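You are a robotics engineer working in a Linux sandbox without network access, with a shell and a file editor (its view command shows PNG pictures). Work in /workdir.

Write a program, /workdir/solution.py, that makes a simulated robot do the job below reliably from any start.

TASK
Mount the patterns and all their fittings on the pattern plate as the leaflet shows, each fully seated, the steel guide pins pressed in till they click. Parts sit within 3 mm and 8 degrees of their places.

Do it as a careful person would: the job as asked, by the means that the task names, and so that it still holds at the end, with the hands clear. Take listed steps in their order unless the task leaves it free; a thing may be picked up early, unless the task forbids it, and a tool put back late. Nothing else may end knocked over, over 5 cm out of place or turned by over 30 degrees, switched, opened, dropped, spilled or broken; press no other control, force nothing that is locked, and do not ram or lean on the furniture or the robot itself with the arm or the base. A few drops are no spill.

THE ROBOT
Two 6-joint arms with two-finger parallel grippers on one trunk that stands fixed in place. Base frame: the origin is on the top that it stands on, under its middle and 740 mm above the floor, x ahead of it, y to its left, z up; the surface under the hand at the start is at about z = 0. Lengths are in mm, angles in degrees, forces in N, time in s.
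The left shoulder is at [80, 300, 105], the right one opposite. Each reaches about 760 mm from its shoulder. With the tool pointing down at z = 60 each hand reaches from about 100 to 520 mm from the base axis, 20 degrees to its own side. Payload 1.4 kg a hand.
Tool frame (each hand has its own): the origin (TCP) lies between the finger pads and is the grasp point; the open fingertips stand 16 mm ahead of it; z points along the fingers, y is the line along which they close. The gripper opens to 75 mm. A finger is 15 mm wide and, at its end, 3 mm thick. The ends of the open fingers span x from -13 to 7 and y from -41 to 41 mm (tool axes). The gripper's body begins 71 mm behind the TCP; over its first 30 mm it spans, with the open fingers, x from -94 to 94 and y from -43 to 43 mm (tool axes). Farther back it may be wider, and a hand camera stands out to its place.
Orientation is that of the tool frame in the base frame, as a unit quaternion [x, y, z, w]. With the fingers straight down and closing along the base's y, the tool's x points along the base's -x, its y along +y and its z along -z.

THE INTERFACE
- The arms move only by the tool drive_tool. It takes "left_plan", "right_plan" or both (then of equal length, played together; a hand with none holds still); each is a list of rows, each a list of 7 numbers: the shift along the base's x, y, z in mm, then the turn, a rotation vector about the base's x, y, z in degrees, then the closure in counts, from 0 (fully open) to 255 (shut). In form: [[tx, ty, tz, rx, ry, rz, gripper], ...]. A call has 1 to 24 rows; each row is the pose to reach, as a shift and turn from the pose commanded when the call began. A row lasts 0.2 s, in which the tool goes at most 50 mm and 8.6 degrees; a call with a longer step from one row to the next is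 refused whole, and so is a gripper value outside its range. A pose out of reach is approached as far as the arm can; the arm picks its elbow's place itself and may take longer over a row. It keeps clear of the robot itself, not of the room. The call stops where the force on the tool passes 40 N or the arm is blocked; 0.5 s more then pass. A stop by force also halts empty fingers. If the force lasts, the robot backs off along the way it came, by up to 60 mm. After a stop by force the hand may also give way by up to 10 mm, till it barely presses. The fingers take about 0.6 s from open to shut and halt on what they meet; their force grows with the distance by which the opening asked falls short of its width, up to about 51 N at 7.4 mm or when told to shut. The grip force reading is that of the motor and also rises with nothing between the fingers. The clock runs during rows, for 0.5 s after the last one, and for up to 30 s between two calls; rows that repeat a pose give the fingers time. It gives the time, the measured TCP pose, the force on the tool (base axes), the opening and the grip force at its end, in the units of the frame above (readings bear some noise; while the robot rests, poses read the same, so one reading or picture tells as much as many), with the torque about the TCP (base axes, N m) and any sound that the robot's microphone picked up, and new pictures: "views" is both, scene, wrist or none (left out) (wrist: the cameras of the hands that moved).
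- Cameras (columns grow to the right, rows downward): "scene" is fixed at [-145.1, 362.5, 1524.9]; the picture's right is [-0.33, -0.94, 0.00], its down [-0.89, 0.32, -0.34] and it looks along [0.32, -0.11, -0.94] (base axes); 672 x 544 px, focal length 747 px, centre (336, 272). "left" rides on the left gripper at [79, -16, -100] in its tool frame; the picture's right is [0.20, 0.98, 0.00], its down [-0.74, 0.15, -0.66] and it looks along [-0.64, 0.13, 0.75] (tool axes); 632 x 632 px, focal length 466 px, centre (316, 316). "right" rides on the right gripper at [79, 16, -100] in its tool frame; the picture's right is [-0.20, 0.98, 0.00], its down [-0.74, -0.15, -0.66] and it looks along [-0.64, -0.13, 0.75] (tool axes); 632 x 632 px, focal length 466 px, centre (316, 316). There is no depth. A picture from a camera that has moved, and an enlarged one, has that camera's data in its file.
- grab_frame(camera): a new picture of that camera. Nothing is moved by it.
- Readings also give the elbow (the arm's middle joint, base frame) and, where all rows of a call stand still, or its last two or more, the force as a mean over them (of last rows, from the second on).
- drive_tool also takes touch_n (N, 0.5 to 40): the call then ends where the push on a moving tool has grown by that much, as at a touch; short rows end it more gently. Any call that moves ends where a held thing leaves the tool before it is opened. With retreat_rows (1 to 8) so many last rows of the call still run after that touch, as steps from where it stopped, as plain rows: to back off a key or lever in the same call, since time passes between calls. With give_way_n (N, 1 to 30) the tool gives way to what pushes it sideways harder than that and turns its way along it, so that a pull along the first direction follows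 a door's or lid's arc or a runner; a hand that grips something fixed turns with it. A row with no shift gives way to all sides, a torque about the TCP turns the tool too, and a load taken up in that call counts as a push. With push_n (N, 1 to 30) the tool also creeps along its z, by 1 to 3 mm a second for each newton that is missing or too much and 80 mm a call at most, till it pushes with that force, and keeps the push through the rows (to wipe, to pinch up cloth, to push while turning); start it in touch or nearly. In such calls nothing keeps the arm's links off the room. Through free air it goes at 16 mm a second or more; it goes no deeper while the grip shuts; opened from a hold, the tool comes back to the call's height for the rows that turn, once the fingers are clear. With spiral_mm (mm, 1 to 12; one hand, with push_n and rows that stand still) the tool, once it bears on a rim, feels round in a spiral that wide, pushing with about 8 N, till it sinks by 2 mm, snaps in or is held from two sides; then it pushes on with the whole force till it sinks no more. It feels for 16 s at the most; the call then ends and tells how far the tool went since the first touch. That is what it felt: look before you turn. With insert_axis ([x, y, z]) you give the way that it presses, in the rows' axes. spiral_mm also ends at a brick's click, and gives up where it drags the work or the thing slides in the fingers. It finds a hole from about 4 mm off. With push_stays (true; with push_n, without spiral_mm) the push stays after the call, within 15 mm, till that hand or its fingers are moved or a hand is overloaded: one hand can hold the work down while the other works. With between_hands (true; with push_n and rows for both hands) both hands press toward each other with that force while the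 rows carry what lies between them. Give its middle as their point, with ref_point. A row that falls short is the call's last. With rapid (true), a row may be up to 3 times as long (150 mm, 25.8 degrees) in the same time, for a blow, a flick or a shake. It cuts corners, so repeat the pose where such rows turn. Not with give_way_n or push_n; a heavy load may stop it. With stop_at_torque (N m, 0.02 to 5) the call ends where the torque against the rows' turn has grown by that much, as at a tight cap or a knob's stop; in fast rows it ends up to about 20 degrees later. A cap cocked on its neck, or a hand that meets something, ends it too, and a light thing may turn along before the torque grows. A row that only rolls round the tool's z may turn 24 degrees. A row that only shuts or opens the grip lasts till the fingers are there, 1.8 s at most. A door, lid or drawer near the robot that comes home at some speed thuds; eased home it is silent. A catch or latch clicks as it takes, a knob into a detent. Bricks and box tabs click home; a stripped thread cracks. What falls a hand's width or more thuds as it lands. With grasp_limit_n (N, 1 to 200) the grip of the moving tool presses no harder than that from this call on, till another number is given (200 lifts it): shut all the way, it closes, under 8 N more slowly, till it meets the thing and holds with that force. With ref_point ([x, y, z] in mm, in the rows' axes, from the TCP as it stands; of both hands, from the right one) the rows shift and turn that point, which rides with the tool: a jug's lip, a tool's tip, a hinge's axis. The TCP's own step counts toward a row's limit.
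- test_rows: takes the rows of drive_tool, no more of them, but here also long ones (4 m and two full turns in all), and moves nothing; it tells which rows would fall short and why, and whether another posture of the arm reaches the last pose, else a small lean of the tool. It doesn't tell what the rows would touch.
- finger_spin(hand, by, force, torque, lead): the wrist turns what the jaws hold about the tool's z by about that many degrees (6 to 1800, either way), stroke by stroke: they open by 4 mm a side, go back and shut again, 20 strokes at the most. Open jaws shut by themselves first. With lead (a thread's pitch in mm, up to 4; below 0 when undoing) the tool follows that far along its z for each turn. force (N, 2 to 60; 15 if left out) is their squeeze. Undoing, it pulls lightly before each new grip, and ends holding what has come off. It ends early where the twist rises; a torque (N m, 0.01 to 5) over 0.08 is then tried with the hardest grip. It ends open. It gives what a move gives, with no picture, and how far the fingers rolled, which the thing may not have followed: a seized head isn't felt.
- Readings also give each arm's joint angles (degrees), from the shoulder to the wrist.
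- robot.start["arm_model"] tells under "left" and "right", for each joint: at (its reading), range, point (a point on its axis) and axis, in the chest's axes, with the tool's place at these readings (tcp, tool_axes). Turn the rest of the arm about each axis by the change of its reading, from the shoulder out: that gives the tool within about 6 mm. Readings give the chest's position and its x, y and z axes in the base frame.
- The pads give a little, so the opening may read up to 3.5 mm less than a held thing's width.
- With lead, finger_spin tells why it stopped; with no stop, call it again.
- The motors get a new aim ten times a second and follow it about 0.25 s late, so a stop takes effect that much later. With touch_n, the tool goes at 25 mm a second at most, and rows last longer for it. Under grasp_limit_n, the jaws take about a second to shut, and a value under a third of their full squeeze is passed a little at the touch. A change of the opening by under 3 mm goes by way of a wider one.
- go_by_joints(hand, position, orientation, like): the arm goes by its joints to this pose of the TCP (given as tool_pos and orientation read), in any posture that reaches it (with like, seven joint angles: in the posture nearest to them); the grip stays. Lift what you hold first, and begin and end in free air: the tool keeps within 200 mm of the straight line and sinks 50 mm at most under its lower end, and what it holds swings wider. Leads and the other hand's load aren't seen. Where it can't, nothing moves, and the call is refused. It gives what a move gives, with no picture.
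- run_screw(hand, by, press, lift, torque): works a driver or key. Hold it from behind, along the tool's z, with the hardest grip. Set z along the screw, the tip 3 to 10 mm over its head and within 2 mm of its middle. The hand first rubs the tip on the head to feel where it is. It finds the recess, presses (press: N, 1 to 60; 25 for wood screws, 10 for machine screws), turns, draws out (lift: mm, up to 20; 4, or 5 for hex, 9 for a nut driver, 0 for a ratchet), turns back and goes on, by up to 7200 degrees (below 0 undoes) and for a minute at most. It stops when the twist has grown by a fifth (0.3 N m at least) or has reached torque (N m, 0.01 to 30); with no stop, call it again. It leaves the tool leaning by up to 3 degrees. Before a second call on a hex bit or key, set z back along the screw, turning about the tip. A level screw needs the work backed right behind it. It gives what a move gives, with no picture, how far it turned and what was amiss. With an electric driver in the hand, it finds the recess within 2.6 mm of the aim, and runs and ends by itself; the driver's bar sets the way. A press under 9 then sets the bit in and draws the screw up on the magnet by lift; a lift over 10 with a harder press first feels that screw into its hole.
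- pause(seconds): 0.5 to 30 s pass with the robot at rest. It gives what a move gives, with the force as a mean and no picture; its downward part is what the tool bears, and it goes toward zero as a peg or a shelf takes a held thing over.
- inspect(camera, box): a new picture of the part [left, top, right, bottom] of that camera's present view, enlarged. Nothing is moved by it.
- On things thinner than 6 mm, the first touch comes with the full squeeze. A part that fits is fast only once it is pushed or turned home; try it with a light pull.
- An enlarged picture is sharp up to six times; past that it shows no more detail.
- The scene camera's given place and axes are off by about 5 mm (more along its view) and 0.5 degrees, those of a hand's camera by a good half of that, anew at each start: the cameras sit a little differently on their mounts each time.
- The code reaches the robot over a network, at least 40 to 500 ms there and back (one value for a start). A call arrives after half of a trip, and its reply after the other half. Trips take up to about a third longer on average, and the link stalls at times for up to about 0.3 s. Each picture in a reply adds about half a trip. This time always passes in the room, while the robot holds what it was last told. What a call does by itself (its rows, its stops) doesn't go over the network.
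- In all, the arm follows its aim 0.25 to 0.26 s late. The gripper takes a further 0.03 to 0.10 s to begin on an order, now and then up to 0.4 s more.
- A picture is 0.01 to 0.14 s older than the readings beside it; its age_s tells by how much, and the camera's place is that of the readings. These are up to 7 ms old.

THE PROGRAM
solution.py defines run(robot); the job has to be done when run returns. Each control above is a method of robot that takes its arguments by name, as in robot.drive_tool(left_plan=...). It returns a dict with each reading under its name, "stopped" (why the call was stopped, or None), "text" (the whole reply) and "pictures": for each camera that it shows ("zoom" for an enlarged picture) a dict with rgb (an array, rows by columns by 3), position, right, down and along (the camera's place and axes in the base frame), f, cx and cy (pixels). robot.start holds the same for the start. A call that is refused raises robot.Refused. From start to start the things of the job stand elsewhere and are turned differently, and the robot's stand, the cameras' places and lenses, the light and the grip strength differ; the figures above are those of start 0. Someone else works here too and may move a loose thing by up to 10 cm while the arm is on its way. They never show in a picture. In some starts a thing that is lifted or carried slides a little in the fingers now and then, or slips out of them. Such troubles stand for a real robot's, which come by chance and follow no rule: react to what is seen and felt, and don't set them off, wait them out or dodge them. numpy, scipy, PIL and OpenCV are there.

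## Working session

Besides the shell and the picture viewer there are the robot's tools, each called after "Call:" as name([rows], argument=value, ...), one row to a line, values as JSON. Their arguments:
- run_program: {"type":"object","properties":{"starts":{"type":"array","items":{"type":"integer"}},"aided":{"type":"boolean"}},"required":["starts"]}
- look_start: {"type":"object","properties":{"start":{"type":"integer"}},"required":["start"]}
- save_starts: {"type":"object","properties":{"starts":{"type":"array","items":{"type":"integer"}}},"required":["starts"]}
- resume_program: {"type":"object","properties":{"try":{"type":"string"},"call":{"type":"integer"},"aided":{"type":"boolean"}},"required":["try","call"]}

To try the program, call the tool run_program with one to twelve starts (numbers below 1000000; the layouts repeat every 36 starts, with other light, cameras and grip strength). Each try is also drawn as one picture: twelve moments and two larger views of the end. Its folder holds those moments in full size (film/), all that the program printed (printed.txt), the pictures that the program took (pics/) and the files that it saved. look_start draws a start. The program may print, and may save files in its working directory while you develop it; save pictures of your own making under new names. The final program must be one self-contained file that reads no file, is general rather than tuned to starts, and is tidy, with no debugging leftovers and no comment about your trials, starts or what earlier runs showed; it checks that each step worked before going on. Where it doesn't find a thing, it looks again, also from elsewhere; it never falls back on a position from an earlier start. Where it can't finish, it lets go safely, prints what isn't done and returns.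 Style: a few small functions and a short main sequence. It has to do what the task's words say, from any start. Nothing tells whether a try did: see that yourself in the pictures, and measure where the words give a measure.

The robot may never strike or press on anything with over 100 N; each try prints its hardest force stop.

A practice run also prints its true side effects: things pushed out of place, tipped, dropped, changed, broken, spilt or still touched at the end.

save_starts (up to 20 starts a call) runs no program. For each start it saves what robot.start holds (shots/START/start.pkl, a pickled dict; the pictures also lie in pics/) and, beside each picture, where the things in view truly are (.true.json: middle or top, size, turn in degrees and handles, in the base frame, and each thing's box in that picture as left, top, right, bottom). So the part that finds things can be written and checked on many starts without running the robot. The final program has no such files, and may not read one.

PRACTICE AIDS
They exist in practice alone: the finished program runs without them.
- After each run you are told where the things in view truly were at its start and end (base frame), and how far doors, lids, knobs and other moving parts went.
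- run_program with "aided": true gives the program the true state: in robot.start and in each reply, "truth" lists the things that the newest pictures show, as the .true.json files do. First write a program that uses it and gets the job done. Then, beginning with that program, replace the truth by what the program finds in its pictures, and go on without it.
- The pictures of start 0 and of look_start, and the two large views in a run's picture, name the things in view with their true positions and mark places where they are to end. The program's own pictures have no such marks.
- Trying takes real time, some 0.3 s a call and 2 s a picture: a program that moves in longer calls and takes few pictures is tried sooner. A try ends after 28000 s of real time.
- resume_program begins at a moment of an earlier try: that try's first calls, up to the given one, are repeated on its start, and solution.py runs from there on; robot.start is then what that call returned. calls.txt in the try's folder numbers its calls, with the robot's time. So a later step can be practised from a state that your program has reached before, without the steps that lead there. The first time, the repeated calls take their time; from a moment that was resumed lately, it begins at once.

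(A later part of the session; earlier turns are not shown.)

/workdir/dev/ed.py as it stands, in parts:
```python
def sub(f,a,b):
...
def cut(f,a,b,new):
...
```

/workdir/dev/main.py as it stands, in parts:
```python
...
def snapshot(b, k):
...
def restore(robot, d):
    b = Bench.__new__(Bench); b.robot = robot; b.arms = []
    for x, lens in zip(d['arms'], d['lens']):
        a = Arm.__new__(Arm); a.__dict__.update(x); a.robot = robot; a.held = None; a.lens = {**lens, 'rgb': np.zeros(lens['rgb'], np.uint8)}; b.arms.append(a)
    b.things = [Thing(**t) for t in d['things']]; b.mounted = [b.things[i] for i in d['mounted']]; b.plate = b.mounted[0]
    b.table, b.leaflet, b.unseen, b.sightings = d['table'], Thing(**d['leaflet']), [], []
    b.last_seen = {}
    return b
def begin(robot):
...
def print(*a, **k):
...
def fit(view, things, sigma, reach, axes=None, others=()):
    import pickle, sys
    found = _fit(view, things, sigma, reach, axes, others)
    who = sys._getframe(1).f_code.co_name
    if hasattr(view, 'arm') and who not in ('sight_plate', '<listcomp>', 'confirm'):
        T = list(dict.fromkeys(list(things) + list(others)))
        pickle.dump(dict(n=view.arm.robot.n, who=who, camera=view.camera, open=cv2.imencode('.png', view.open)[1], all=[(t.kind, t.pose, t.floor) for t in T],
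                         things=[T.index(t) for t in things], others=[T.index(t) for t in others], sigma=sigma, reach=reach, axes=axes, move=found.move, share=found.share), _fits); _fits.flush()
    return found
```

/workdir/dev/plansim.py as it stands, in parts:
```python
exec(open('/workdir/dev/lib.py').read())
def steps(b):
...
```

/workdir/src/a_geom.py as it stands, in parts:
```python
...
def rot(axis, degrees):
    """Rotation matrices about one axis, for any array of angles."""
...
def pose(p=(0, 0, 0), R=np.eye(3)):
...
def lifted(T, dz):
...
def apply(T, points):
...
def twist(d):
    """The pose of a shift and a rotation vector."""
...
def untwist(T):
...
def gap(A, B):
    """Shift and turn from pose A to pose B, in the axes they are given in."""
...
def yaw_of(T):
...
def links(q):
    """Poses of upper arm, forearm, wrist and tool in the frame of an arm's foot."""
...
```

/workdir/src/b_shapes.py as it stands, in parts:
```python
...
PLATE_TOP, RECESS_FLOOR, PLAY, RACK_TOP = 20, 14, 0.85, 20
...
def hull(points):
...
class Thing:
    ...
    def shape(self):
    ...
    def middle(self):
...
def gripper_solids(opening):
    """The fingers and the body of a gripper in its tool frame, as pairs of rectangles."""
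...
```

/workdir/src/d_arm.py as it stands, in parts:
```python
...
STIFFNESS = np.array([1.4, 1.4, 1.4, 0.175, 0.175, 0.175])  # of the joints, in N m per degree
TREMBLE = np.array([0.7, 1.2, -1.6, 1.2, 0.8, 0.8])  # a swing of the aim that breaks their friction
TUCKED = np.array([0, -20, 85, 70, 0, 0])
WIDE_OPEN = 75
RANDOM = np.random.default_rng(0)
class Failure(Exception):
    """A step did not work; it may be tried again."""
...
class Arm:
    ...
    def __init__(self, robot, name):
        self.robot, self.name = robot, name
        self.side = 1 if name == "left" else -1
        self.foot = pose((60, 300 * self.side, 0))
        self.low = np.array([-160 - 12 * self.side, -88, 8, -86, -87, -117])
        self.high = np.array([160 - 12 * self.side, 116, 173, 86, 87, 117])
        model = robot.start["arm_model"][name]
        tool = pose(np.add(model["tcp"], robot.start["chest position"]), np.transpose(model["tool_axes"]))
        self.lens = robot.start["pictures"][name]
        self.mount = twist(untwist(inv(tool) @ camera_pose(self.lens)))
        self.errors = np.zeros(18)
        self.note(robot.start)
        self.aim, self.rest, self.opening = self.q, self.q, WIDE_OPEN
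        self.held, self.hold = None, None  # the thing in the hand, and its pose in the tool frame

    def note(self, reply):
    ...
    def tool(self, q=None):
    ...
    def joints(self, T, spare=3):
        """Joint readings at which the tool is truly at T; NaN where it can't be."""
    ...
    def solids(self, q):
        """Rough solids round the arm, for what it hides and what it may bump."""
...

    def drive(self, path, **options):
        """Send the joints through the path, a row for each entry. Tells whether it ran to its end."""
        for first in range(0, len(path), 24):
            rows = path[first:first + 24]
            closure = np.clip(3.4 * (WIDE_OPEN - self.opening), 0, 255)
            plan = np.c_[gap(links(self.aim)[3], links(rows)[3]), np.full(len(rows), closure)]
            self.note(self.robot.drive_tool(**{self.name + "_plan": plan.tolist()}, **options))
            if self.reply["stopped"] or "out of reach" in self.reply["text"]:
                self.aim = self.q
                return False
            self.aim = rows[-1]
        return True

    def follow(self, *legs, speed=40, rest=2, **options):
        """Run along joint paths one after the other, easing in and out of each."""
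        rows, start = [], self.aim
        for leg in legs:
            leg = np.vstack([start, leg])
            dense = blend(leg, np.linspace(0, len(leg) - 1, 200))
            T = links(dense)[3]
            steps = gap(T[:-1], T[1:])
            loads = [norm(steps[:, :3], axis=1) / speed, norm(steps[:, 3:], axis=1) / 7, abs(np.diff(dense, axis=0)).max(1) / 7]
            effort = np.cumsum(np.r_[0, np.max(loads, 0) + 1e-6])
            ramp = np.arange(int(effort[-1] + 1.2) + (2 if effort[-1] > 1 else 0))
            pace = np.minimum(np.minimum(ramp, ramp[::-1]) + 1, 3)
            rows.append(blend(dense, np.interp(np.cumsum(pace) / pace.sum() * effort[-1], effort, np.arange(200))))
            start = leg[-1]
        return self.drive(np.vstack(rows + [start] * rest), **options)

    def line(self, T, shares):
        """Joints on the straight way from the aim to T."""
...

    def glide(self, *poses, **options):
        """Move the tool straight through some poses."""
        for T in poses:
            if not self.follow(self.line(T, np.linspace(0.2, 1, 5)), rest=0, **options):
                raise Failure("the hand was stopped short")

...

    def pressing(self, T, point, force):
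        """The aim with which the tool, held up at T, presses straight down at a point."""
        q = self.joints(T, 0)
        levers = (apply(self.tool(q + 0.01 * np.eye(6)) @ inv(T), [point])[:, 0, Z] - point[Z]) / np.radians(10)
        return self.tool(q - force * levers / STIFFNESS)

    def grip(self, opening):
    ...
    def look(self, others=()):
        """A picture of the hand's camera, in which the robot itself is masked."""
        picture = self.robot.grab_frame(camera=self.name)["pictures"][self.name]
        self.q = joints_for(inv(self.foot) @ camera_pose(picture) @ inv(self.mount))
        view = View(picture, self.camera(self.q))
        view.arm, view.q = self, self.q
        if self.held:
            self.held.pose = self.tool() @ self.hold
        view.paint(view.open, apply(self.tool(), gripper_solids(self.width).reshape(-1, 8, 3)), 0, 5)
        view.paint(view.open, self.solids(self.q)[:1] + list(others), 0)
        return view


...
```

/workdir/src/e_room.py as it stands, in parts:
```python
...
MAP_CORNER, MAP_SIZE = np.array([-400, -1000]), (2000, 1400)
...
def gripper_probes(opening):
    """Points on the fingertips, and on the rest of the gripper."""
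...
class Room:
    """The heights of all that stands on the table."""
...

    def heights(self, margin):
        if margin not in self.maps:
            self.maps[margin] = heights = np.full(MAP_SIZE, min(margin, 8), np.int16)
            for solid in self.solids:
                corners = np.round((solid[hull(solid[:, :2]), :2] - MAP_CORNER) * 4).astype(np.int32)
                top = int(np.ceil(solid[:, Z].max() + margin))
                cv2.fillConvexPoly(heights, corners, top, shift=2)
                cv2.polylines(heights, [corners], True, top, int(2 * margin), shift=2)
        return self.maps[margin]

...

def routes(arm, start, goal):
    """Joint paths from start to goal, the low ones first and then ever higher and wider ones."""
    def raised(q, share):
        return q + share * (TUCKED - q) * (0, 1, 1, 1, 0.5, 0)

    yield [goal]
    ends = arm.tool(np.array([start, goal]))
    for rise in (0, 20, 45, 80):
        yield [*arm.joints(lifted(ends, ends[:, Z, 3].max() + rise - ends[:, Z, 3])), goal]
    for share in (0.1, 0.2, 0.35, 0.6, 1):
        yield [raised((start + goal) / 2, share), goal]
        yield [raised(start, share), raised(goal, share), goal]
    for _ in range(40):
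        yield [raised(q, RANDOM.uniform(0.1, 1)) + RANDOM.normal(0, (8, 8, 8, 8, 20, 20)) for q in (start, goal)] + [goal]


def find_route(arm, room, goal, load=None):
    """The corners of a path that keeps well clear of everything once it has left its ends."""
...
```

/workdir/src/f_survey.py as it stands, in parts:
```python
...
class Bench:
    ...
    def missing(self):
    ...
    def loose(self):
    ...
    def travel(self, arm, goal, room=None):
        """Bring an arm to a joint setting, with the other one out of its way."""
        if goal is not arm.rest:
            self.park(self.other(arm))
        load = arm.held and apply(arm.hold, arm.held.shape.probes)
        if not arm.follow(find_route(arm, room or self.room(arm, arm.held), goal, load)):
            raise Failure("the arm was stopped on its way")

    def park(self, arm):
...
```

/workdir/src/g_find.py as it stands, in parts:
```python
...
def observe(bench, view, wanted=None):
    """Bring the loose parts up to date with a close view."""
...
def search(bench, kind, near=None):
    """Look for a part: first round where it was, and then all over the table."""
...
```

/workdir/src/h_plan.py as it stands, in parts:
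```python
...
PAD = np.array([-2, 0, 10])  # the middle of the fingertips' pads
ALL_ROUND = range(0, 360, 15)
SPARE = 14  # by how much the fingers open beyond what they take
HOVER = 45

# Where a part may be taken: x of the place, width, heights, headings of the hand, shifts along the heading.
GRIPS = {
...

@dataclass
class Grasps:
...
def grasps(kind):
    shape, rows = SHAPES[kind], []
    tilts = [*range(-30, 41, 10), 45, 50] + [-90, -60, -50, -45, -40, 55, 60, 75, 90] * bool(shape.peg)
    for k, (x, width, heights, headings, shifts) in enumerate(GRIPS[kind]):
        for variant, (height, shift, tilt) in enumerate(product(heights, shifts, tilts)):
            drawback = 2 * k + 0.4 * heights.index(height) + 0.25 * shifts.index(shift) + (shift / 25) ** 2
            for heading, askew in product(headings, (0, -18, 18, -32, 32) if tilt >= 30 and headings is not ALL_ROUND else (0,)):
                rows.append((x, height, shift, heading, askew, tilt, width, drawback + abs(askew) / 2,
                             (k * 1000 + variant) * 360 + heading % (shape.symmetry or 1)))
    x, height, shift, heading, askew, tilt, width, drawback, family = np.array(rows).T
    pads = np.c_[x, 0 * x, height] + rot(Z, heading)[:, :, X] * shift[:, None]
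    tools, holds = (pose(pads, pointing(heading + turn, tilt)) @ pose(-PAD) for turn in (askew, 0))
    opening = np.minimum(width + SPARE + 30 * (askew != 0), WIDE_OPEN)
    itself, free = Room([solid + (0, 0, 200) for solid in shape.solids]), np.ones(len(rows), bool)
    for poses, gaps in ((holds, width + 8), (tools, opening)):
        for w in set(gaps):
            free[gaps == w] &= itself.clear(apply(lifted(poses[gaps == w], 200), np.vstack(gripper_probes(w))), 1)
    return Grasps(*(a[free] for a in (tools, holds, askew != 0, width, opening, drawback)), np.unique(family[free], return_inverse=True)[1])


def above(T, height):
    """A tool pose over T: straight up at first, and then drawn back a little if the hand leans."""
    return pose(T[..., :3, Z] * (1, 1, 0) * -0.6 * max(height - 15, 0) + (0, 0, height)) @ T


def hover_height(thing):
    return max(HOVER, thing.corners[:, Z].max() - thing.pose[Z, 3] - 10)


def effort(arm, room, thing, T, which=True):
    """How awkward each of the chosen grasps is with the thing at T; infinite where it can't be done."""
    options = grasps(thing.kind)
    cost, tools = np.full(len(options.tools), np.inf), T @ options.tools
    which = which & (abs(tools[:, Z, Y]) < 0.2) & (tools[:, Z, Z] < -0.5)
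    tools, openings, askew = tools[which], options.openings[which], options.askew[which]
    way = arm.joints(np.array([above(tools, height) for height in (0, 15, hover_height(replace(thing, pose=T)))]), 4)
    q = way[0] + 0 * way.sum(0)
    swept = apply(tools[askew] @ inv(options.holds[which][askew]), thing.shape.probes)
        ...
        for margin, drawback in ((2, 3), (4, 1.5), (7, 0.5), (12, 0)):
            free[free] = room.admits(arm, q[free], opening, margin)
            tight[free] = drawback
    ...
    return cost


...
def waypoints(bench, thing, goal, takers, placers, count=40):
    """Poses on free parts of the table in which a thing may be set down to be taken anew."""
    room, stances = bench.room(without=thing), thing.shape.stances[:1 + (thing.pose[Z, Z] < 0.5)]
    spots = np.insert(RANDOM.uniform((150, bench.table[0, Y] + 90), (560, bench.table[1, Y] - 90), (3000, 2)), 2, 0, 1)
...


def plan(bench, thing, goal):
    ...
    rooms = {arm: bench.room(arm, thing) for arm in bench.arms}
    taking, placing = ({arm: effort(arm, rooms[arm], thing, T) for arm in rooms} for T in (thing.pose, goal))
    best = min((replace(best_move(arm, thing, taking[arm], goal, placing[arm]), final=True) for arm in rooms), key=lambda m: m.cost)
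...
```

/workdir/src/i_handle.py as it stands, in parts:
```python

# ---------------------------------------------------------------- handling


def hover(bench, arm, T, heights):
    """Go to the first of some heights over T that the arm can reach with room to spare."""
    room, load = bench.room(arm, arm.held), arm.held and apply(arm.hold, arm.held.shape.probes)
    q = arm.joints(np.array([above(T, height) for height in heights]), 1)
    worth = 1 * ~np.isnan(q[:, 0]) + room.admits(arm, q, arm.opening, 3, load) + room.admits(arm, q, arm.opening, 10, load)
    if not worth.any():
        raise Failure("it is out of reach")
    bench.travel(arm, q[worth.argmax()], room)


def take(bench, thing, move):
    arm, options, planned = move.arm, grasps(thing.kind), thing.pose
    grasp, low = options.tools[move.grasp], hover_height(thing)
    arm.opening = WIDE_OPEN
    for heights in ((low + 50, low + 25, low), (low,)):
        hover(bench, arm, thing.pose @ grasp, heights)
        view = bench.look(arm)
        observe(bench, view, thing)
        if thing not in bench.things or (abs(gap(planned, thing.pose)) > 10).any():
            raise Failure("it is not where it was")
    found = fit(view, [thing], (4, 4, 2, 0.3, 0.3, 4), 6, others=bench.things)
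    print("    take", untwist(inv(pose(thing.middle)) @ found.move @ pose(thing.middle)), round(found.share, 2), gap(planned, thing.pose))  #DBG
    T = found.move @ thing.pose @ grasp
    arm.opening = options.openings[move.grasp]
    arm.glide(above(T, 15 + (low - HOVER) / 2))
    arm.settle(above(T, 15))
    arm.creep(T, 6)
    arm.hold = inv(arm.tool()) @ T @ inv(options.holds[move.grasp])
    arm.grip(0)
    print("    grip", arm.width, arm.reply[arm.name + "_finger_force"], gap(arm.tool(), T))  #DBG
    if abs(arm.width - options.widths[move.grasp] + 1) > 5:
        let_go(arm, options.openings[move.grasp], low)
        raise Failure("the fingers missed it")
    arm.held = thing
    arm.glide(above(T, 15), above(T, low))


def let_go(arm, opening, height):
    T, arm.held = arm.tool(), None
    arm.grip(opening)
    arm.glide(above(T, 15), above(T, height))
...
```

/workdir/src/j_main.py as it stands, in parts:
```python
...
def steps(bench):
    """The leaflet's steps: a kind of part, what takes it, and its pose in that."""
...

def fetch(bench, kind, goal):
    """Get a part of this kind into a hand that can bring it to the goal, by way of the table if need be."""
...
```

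```bash
cd /workdir && cat > /tmp/e.py <<'E'
import sys; sys.path.insert(0,'/workdir/dev')
from ed import *
# --- arm
sub('d_arm.py','TREMBLE = np.array([0.7, 1.2, -1.6, 1.2, 0.8, 0.8])','TREMBLE = np.array([0.5, 1.2, -1.7, 1.1, 0.6, 0.6])')
sub('d_arm.py','''        self.held, self.hold = None, None  # the thing in the hand, and its pose in the tool frame
''','''        self.held = None  # the thing in the hand
        self.taken = self.hold = np.eye(4)  # its pose in the tool frame: as it was taken, and as last seen
''')
cut('d_arm.py','    def drive(','    def follow(','''    def drive(self, path):
        """Send the joints through the path, a row for each entry."""
        for first in range(0, len(path), 24):
            rows = path[first:first + 24]
            closure = np.clip(3.4 * (WIDE_OPEN - self.opening), 0, 255)
            plan = np.c_[gap(links(self.aim)[3], links(rows)[3]), np.full(len(rows), closure)]
            self.note(self.robot.drive_tool(**{self.name + "_plan": plan.tolist()}))
            halted = self.reply["stopped"] or "out of reach" in self.reply["text"]
            self.aim = self.q if halted else rows[-1]
            if self.held and self.width < 6:
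                raise Failure("it slipped out of the fingers")
            if halted:
                raise Failure("the arm was stopped short")

''')
sub('d_arm.py','''    def follow(self, *legs, speed=40, rest=2, **options):''','''    def follow(self, *legs, speed=40, rest=2):''')
sub('d_arm.py','''        return self.drive(np.vstack(rows + [start] * rest), **options)''','''        self.drive(np.vstack(rows + [start] * rest))''')
cut('d_arm.py','    def glide(','    def pressing(','''    def glide(self, *poses):
        """Move the tool straight through some poses."""
        for T in poses:
            self.follow(self.line(T, np.linspace(0.2, 1, 5)), rest=0)

    def creep(self, T, moving=3, strong=2, fading=10):
        """Move the tool to T over some rows, with a tremble that is strong at first and then fades."""
        rows = np.arange(strong + fading)
        swing = (-1) ** rows * np.interp(rows, (strong, rows[-1]), (1, 0))
        self.drive(self.line(T, np.minimum((rows + 1) / moving, 1)) + np.outer(swing, TREMBLE))

    def settle(self, T, tolerance, tries=3):
        """Creep to T in free air, and learn from where the arm comes to rest how far it sags."""
        for _ in range(tries):
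            self.creep(T)
            miss = gap(self.tool(), T)
            print("      settle", miss)  #DBG
            self.aim = self.aim + (self.q - self.aim) * (0.9 if norm(miss[:3]) > 2 else 0.6)
            if norm(miss[:3] * (1, 1, 0.7)) < tolerance:
                return

''')
sub('d_arm.py','gripper_solids(self.width).reshape(-1, 8, 3)), 0, 5)','gripper_solids(self.width).reshape(-1, 8, 3)), 0, 3)')
# --- room
cut('e_room.py','    def heights(','def routes(','''    def heights(self, margin, rise):
        if (margin, rise) not in self.maps:
            self.maps[margin, rise] = heights = np.full(MAP_SIZE, min(rise, 8), np.int16)
            for solid in self.solids:
                corners = np.round((solid[hull(solid[:, :2]), :2] - MAP_CORNER) * 4).astype(np.int32)
                top = int(np.ceil(solid[:, Z].max() + rise))
                cv2.fillConvexPoly(heights, corners, top, shift=2)
                cv2.polylines(heights, [corners], True, top, int(2 * margin), shift=2)
        return self.maps[margin, rise]

    def headroom(self, points, margin, rise):
        """By how much each set of points could sink and still keep a margin to the sides and a rise above all."""
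        cells = (np.nan_to_num(points[..., :2]) - MAP_CORNER + 0.5).astype(int).clip(0, (MAP_SIZE[1] - 1, MAP_SIZE[0] - 1))
        return (points[..., Z] - self.heights(margin, rise)[cells[..., Y], cells[..., X]]).min(-1)

    def clear(self, points, margin, rise=None):
        return self.headroom(points, margin, margin if rise is None else rise) >= 0

    def admits(self, arm, q, opening, margin, load=None, rise=None):
        """For each set of joints, whether the arm and its load (points in the tool frame) keep the margin."""
        good = ~np.isnan(q).any(-1)
        tips, rest = gripper_probes(opening)
        for points, extra, above_all in ((tips, 0, rise), (load, 0, rise), (rest, 2, None)):
            if points is not None and good.any():
                good[good] = self.clear(apply(arm.tool(q[good]), points), margin + extra, above_all)
        if good.any():
            good[good] = self.clear(np.concatenate(arm.solids(q[good])[1:], -2), margin + 2)
        return good


''')
sub('f_survey.py','''        if not arm.follow(find_route(arm, room or self.room(arm, arm.held), goal, load)):
            raise Failure("the arm was stopped on its way")
''','''        arm.follow(find_route(arm, room or self.room(arm, arm.held), goal, load))
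''')
# --- planning
cut('h_plan.py','# Where a part may','@dataclass','''# Where a part may be taken, the best first: x of the place, width, heights of the fingertips, headings of the hand,
# shifts along the heading.
GRIPS = {
    "sprue base": [(0, 46, (6, 9, 12), ALL_ROUND, (0,))],
    "runner bar": [(6, 18, (6, 9), (180,), (0, -14, 14, -40, 40)), (6, 18, (6, 9), (0,), (0, -14, 14, -40, 40)),
                   (53.5, 34, (6, 9, 12), ALL_ROUND, (0,))],
    "gate block": [(0, 18, (6, 8, 10), (90, 270), (0, -2, 2, -4, 4)), (0, 26, (4, 7, 9), (0, 180), (0, -3, 3))],
    "flange pattern": [(0, 38, (20, 22), ALL_ROUND, (0,)), (0, 52, (6,), (0, 180), (0,))],
    "wheel pattern": [(0, 56, (8, 12, 15), ALL_ROUND, (0,))],
    "bearing pattern": [(0, 29, (26, 33), (0, 180), (0,)), (0, 49, (22, 24), (90, 270), (0,))],
    "lever pattern": [(-22.5, 34, (19.5, 21), ALL_ROUND, (0,))],
    "core print": [(0, 22, (13, 16, 19), ALL_ROUND, (0, -4, 4))],
    "sprue pin": [(0, 24, (38, 50, 27, 63), ALL_ROUND, (0, -4, 4))],
    "riser pin": [(0, 28, (28, 37, 20), ALL_ROUND, (0, -4, 4))],
    "guide pin": [(0, 16, (27, 36, 20), ALL_ROUND, (0, -4, 4))],
}


''')
sub('h_plan.py','''    pads = np.c_[x, 0 * x, height] + ''','''    height = height + abs(rot(Y, tilt)[:, Z]) @ (7, 0, 6)
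    pads = np.c_[x, 0 * x, height] + ''')
cut('h_plan.py','def above(','def hover_height','''def above(T, height, straight=15):
    """A tool pose over T: straight up at first, and then drawn back a little if the hand leans."""
    return pose(T[..., :3, Z] * (1, 1, 0) * -0.6 * max(height - straight, 0) + (0, 0, height)) @ T


''')
sub('h_plan.py','room.admits(arm, q[free], opening, margin)','room.admits(arm, q[free], opening, margin, rise=1)')
sub('h_plan.py','''for arm in rooms} for T in (thing.pose, goal))''','''for arm in rooms} for T in (thing.pose, lifted(goal, 2)))''')
# --- handling
open('/workdir/src/i_handle.py','w').write('''

# ---------------------------------------------------------------- handling

SLIDES = twist([(x, 0, z, 0, turn, 0) for x, z, turn in product((0, -7, 7), (0, 7, -6), (0, -14, 14))])
FEELERS = [(0, 0), (0, 0), (1.2, 0), (-1.2, 0), (0, 1), (0, -1), (2.4, 0), (-2.4, 0)]  # along and across the hand


def hover(bench, arm, poses):
    """Go to the first of some poses that the arm can reach with room to spare."""
    room, load = bench.room(arm, arm.held), arm.held and apply(arm.hold, arm.held.shape.probes)
    q = arm.joints(np.array(poses), 1)
    worth = 1 * ~np.isnan(q[:, 0]) + room.admits(arm, q, arm.opening, 3, load) + room.admits(arm, q, arm.opening, 10, load)
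    if not worth.any():
        raise Failure("it is out of reach")
    bench.travel(arm, q[worth.argmax()], room)


def approach(bench, thing, move):
    """Bring the open hand over a thing, and measure where the tool has to go to take it."""
    arm, planned, low = move.arm, thing.pose, hover_height(thing)
    grasp = grasps(thing.kind).tools[move.grasp]
    arm.opening = WIDE_OPEN
    for heights in ((low + 50, low + 25, low), (low,)):
        hover(bench, arm, [above(thing.pose @ grasp, height) for height in heights])
        view = bench.look(arm)
        observe(bench, view, thing)
        if thing not in bench.things or norm(thing.corners - apply(planned, thing.shape.corners), axis=1).max() > 14:
            raise Failure("it is not where it was")
    found = fit(view, [thing], (5, 5, 5, 0.5, 0.5, 4), 12, others=bench.things)
    print("    take", untwist(inv(pose(thing.middle)) @ found.move @ pose(thing.middle)), round(found.share, 2), gap(planned, thing.pose))  #DBG
    return found.move @ thing.pose @ grasp


def take(bench, thing, move):
    arm, options, low = move.arm, grasps(thing.kind), hover_height(thing)
    T = approach(bench, thing, move)
    arm.opening = options.openings[move.grasp]
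    arm.glide(above(T, low - 25))
    arm.settle(above(T, low - 25), 3)
    arm.glide(above(T, 10))
    arm.settle(T, 1.3)
    arm.taken = arm.hold = inv(arm.tool()) @ T @ inv(options.holds[move.grasp])
    arm.grip(0)
    print("    grip", arm.width, options.widths[move.grasp], gap(T, arm.tool()), arm.reply[arm.name + "_wrist_force"])  #DBG
    if abs(arm.width - options.widths[move.grasp] + 1) > 3.5:
        let_go(arm, options.openings[move.grasp], low)
        raise Failure("the fingers missed it")
    arm.held, thing.floor = thing, -10
    arm.glide(above(T, 15), above(T, low))
    sight_held(bench.look(arm))


def let_go(arm, opening, height):
    arm.aim, arm.held = arm.aim, None
    T = arm.tool()
    arm.grip(min(opening, WIDE_OPEN))
    arm.glide(above(T, 15), above(T, height))


def sight_held(view):
    """Measure how the thing lies in the hand; it may have slid since it was taken."""
    arm, thing = view.arm, view.arm.held
    axes = arm.tool() @ pose(PAD)

    def attempt(hold, sigma):
        found = fit(view, [replace(thing, pose=arm.tool() @ hold)], sigma, 16, axes)
        print("    held", untwist(inv(axes) @ found.move @ axes), round(found.share, 2), found.count, np.sqrt(np.diag(found.spread)))  #DBG
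        return found.share * min(found.count / 40, 1), inv(arm.tool()) @ found.move @ arm.tool() @ hold

    share, hold = attempt(arm.taken, (2, 1.5, 2, 1.5, 4, 2))
    if share < 0.8:
        starts = pose(PAD) @ SLIDES @ pose(-PAD) @ arm.hold
        better, slid = max((attempt(start, (4, 2, 4, 2, 8, 4)) for start in starts), key=lambda result: result[0])
        if better > share + 0.1:
            share, hold, arm.taken = better, slid, slid
    if share < 0.45:
        raise Failure("it can't be made out in the hand")
    arm.hold, thing.pose = hold, arm.tool() @ hold


def sight_assembly(bench, view, point):
    """The move from where the plate and its parts are thought to be to where this view has them."""
    axes = pose(point)
    found = fit(view, bench.mounted, (8, 8, 5, 1, 1, 1.5), 20, axes, bench.things)
    print("    plate", untwist(inv(axes) @ found.move @ axes), round(found.share, 2), found.count, np.sqrt(np.diag(found.spread)))  #DBG
    if found.share < 0.4:
        raise Failure("the plate can't be made out")
    return found.move


def sight_mounted(bench, view, shift, thing, sigma, reach):
    """Fit a thing on the plate in a view that has the plate moved by shift; its move is told without that shift."""
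    others = [replace(t, pose=shift @ t.pose) if t in bench.mounted else t for t in bench.things if t is not thing]
    seen = replace(thing, pose=shift @ thing.pose, floor=thing.floor + (shift @ thing.pose - thing.pose)[Z, 3])
    found = fit(view, [seen], sigma, reach, others=others)
    return replace(found, move=inv(shift) @ found.move @ shift)


def line_up(bench, arm, target, holder):
    """Look, and work out the tool pose at which the held thing is at its target."""
    view = bench.look(arm)
    sight_held(view)
    shift = sight_assembly(bench, view, target[:3, 3])
    if holder is not bench.plate:
        found = sight_mounted(bench, view, shift, holder, (0.7, 0.7, 0.3, 0.2, 0.2, 0.5), 5)
        print("    holder", gap(holder.pose, found.move @ holder.pose), round(found.share, 2), found.count)  #DBG
        target = found.move @ target if found.share > 0.5 else target
    return shift @ target @ inv(arm.hold)


def entry_height(bench, thing, target):
    """How high over its target a thing must be to stand clear of its neighbours."""
    if thing.shape.peg:
        return thing.shape.peg
    return -Room([solid for t in bench.mounted for solid in t.solids]).headroom(apply(target, thing.shape.probes), 3, 0)


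def insert(bench, move, holder):
    """Lower the held thing into its seat, feeling round for it if it meets the rim."""
    arm, thing, target = move.arm, move.arm.held, move.target
    depth, entry = thing.shape.peg or PLATE_TOP - RECESS_FLOOR, entry_height(bench, thing, target)
    thing.floor = target[Z, 3] + depth + 1.5
    hover(bench, arm, [above(target @ inv(arm.hold), entry + extra, entry + 6) for extra in (30, 45, 65, 18)])
    T = line_up(bench, arm, target, holder)
    arm.glide(lifted(T, entry + 6))
    for ahead, aside in FEELERS:
        arm.settle(lifted(T, entry + 6), 4)
        T = line_up(bench, arm, target, holder)
        T = pose(rot(Z, yaw_of(T)) @ (ahead, aside, 0)) @ T
        arm.settle(lifted(T, entry + 2.5), 0.8, 2)
        e0 = gap(T, arm.tool())  #DBG
        arm.creep(lifted(T, depth - 4), 12 + (entry - depth) / 3, 8 + int((entry - depth) / 3), 8)
        e1 = gap(T, arm.tool())  #DBG
        arm.creep(arm.pressing(T, target[:3, 3], 2), 4, 4, 6)
        print("   peck", bench.robot.n, round(entry), (ahead, aside), e0[:3], e1[:3], gap(T, arm.tool()), arm.reply[arm.name + "_wrist_force"], [l for l in arm.reply["text"].split("\\n") if "sound" in l or "click" in l])  #DBG
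        if gap(T, arm.tool())[Z] < 3.2 + (depth - 6) / 2:
            return T
        arm.creep(lifted(T, entry + 3), 6, 2, 6)
    raise Failure("it does not go into its seat")


def check_seat(bench, view, thing):
    """Whether a thing is seen in its seat; else its pose becomes the one that is seen."""
    found = sight_mounted(bench, view, sight_assembly(bench, view, thing.middle), thing, (3, 3, 3, 3, 3, 2), 16)
    off = norm(apply(found.move, thing.corners) - thing.corners, axis=1).max()
    print("   check", thing.kind, untwist(inv(pose(thing.middle)) @ found.move @ pose(thing.middle)), round(off, 1), round(found.share, 2), found.count)  #DBG
    if found.share > 0.5 and off < 3.5:
        return True
    thing.pose = found.move @ thing.pose
    return False


def mount(bench, move, holder):
    arm, thing = move.arm, move.arm.held
    insert(bench, move, holder)
    arm.creep(arm.pressing(arm.tool(), move.target[:3, 3], 1), 2, 0, 4)
    thing.pose = move.target
    let_go(arm, grasps(thing.kind).widths[move.grasp] + SPARE, hover_height(thing))
    arm.grip(WIDE_OPEN)
    if not check_seat(bench, bench.look(arm), thing):
        raise Failure("it does not sit in its seat")
    bench.mounted.append(thing)


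def set_down(bench, arm, target):
    """Stand the held thing on the table."""
    thing = arm.held
    thing.floor = -10
    hover(bench, arm, [above(target @ inv(arm.hold), height) for height in (HOVER, 60, 80, 30)])
    sight_held(bench.look(arm))
    T = target @ inv(arm.hold)
    arm.glide(above(T, 12))
    arm.settle(above(T, 12), 3)
    for height in (0, -4, -8, -12):
        arm.creep(lifted(T, height), 8)
        print("      down", height, gap(T, arm.tool()), arm.reply[arm.name + "_wrist_force"])  #DBG
        if gap(T, arm.tool())[Z] > height + 2.5:
            break
    arm.creep(lifted(arm.tool(), -1), 2, 0, 4)
    thing.pose = target
    let_go(arm, arm.width + SPARE, hover_height(thing))
''')
sub('i_handle.py','    arm.aim, arm.held = arm.aim, None\n    T = arm.tool()\n','    T, arm.held = arm.tool(), None\n')
cut('j_main.py','def fetch(',None,'''def put_aside(bench, arm):
    """Set the held thing down on a free part of the table, upright if the hand can."""
    thing, room = arm.held, bench.room(arm, arm.held)
    targets = waypoints(bench, thing, arm.tool(), [arm], [arm], 400)
    turned = pose(R=rot(Z, RANDOM.uniform(-60, 60, len(targets))) @ (arm.tool() @ arm.hold)[:3, :3])
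    turned[:, :3, 3] = targets[:, :3, 3] * (1, 1, 0) - apply(turned, thing.shape.corners).min(1) * (0, 0, 1)
    targets = np.vstack([targets, turned])
    tools = targets @ inv(arm.hold)
    free = room.admits(arm, arm.joints(tools, 6) + 0 * arm.joints(above(tools, HOVER), 6), arm.width + SPARE, 8, rise=0)
    if not free.any():
        raise Failure("there is no place to set it down")
    set_down(bench, arm, targets[free.argmax()])


def recover(bench):
    """After a failure, get both hands empty and clear."""
    for arm in bench.arms:
        for _ in range(4):
            try:
                if arm.held and arm.width < 6:
                    bench.last_seen[arm.held.kind] = arm.tool()[:3, 3] * (1, 1, 0)
                    bench.things.remove(arm.held)
                    arm.held = None
                if arm.tool()[Z, 3] < 90:
                    arm.glide(above(arm.tool(), 25, 25))
                if arm.held:
                    put_aside(bench, arm)
                break
            except Failure as failure:
                print("RECOVER", bench.robot.n, failure)  #DBG
                continue


def choose(bench, kind, goal):
    """The loose part of this kind that lies nearest to the goal."""
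    if kind in bench.missing():
        search(bench, kind, bench.last_seen.get(kind))
    things = [thing for thing in bench.loose() if thing.kind == kind]
    if not things:
        raise Failure("it is nowhere to be seen")
    thing = min(things, key=lambda t: norm(t.middle - goal[:3, 3]))
    bench.last_seen[kind] = thing.middle
    return thing


def fit_part(bench, kind, holder, place):
    """Bring a part of this kind to its place, by way of the table if need be. Tells what went wrong, if it can't."""
    trouble = "it stayed out of reach"
    for _ in range(10):
        try:
            thing = choose(bench, kind, holder.pose @ place)
            move = plan(bench, thing, holder.pose @ place)
            G = grasps(kind); print(f"  {kind} {thing.middle.round()} {move.arm.name} c{move.cost:.1f} w{G.widths[move.grasp]} tilt {np.degrees(np.arcsin(-(move.target @ G.holds[move.grasp])[Z, X])):.0f} pad {apply(G.holds[move.grasp], [PAD])[0].round()} final {move.final} {move.target[:2, 3].round()} call {bench.robot.n}")  #DBG
            take(bench, thing, move)
            if move.final:
                return mount(bench, move, holder)
            set_down(bench, move.arm, move.target)
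        except Failure as failure:
            trouble = str(failure)
            print("FAILURE", bench.robot.n, kind, failure)  #DBG
            recover(bench)
    return trouble
''')
sub('h_plan.py','''    room, stances = bench.room(without=thing)''','''    room, stances = bench.room(without=thing)''')
E
python3 /tmp/e.py
cat > dev/run1.py <<'E'
def run(robot):
    b, k0 = begin(robot)
    for k, step in enumerate(steps(b)):
        if k < k0: continue
        snapshot(b, k)
        if k >= LAST: break
        trouble = fit_part(b, *step)
        if trouble: print('GAVE UP', step[0], trouble); break
    for a in b.arms: b.park(a)
LAST = 7
E
sed -i "s/a.robot = robot; a.held = None;/a.robot = robot; a.held = None; a.taken = np.eye(4);/" dev/main.py
sed -i "s/'<listcomp>', 'confirm')/'<listcomp>', 'confirm')/" dev/main.py
./build.sh dev/run1.py runs/014_start0/snap_98.pkl; cat dev/plansim.py | head -50; cat dev/plan24.py
```

```text
1657 solution.py
exec(open('/workdir/dev/lib.py').read())
def steps(b):
    P=b.plate.pose; holders={}
    for kind,x,y,turn in RECESSES: yield kind,P@flat(x,y,RECESS_FLOOR,turn)
    for pin,hs in (("core print",("flange pattern","wheel pattern","lever pattern")),("sprue pin",("sprue base",)),("riser pin",("runner bar",)),("guide pin",("bush",))):
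        for h in [t for t in b.mounted if t.kind in hs]: yield pin,h.pose@flat(h.shape.hole[0],0,h.shape.hole[1]-SHAPES[pin].peg)
def simulate(b):
    for a in b.arms: b.choose_rest(a,(70,35,0))
    b.unseen=[]
    for kind,goal in steps(b):
        c=[t for t in b.things if t.kind==kind and t not in b.mounted]
        if not c: print('  none',kind); b.mounted.append(Thing(kind,goal)); b.things.append(b.mounted[-1]); continue
        t=min(c,key=lambda t:norm(t.middle-goal[:3,3])); t0=time.time(); out=f'  {kind:16s}{t.middle.round()}'+(' LYING' if t.pose[2,2]<.5 else '')
        for hop in range(4):
            try: m=plan(b,t,goal)
            except Failure as e: out+=' FAIL'; break
            tilt=lambda T:round(np.degrees(np.arccos(min(1,-T[2,2])))*(1 if T[2,0]<0 else -1))
            G=grasps(kind); m.width=G.widths[m.grasp]; ask='ASKEW'*int(G.askew[m.grasp]); m.grasp=G.holds[m.grasp]
            out+=f' | {ask}{m.arm.name[0]} c{m.cost:.1f} w{m.width:.0f} t{tilt(t.pose@m.grasp)}/{tilt(m.target@m.grasp)}'+('' if m.final else f' via {m.target[:2,3].round()}')
            t.pose=m.target
            if m.final: break
        t.pose=goal; b.mounted.append(t); print(out,' %.1fs'%(time.time()-t0))
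if __name__=='__main__':
  for s in map(int,sys.argv[1:]):
    L=load(f'013_start{s}'); b=Bench(Fake(L)); e,P=pickle.load(open(f'runs/013_start{s}/cal.pkl','rb'))
    for a,x in zip(b.arms,e): a.errors=x
    b.things=[Thing(*x) for x in pickle.load(open(f'runs/013_start{s}/things.pkl','rb'))]; b.plate=plate=b.things[0]
    b.mounted=[plate] + [Thing("bush", plate.pose @ flat(x, y, PLATE_TOP), PLATE_TOP) for x, y in BUSHES]; b.things+=b.mounted[1:]
    print('==',s,plate.pose[:2,3]); simulate(b)
__name__='x'; exec(open('/workdir/dev/plansim.py').read())
class R: pass
for s in map(int,sys.argv[1:]):
    r=R(); r.start=pickle.load(open(f'shots/{s}/start.pkl','rb')); b=Bench(r); T=truth_of(s)
    plate=find_plate(b.overview(r.start))
    if plate.score<.2: (x0,y0),(x1,y1)=b.table; plate=Thing('plate',flat(x0+420,(y0+y1)/2,0,-90))
    b.plate=plate; b.mounted=[plate] + [Thing("bush", plate.pose @ flat(x, y, PLATE_TOP), PLATE_TOP) for x, y in BUSHES]; b.things=list(b.mounted)
    for t in T:
        k='rack' if 'rack' in t['name'] else t['name']
        if k not in WANTED and k!='rack': continue
        sh=SHAPES[k]; lying=t.get('tilt',0)>45
        b.things.append(Thing(k,flat(*t['centre'][:2],0 if lying else t['foot_top_z'][0],t['yaw'])@sh.stances[lying]))
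    print('==',s,plate.pose[:2,3],round(plate.score,2)); simulate(b)
```

Call:
resume_program(try="014_start0", call=98)

```text
start 0: the program ran to its end; ended at 1175 s after 539 calls; force stops 0; side effects: none; picture: runs/024_start0/film.png
truly, at the start (base frame, mm): flange pattern middle [271.0, 380.0, 17.0], turned 100.0 degrees; wheel pattern middle [398.0, 654.0, 16.0], turned 43.0 degrees; bearing pattern middle [381.0, 383.0, 25.0], turned 74.0 degrees; lever pattern middle [616.0, 411.0, 16.0], turned 152.0 degrees; sprue base middle [509.0, 19.0, 13.0], turned 135.0 degrees; runner bar middle [224.0, 547.0, 12.0], turned 110.0 degrees; runner bar middle [496.0, 494.0, 12.0], turned -180.0 degrees; gate block middle [289.0, -127.0, 9.0], turned -97.0 degrees; gate block middle [131.0, 3.0, 9.0], turned -137.0 degrees; gate block middle [601.0, -269.0, 9.0], turned -162.0 degrees; gate block middle [187.0, 21.0, 9.0], turned 173.0 degrees; core print middle [366.0, -368.0, 16.0], turned -62.0 degrees; core print middle [129.0, -93.0, 16.0], turned -13.0 degrees; core print middle [398.0, -123.0, 16.0], turned -45.0 degrees; riser pin middle [568.0, -170.0, 31.0], turned -110.0 degrees; riser pin middle [543.0, -409.0, 31.0], turned -20.0 degrees
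truly, at the end (base frame, mm): flange pattern middle [412.0, 198.0, 31.0], turned 89.0 degrees; wheel pattern middle [414.0, 42.0, 30.0], turned -49.0 degrees; bearing pattern middle [381.0, 383.0, 25.0], turned 74.0 degrees; lever pattern middle [616.0, 411.0, 16.0], turned 152.0 degrees; sprue base middle [350.0, 119.0, 27.0], turned -167.0 degrees; runner bar middle [350.0, 25.0, 26.0], turned -90.0 degrees; runner bar middle [351.0, 214.0, 26.0], turned 90.0 degrees; gate block middle [289.0, -127.0, 9.0], turned -97.0 degrees; gate block middle [131.0, 3.0, 9.0], turned -137.0 degrees; gate block middle [601.0, -269.0, 9.0], turned -162.0 degrees; gate block middle [187.0, 21.0, 9.0], turned 173.0 degrees; core print middle [366.0, -368.0, 16.0], turned -62.0 degrees; core print middle [129.0, -93.0, 16.0], turned -13.0 degrees; core print middle [398.0, -123.0, 16.0], turned -45.0 degrees; riser pin middle [568.0, -170.0, 31.0], turned -110.0 degrees; riser pin middle [543.0, -409.0, 31.0], turned -20.0 degrees
FAILURE 103 runner bar it is not where it was
FAILURE 159 runner bar it does not sit in its seat
FAILURE 261 runner bar it does not go into its seat
FAILURE 384 wheel pattern it does not sit in its seat
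FAILURE 412 wheel pattern it does not sit in its seat
FAILURE 440 wheel pattern it does not sit in its seat
FAILURE 468 wheel pattern it does not sit in its seat
FAILURE 496 wheel pattern it does not sit in its seat
FAILURE 523 wheel pattern it does not sit in its seat
FAILURE 551 wheel pattern it does not sit in its seat
FAILURE 579 wheel pattern it does not sit in its seat
FAILURE 607 wheel pattern it does not sit in its seat
FAILURE 635 wheel pattern it does not sit in its seat
GAVE UP wheel pattern it does not sit in its seat
```

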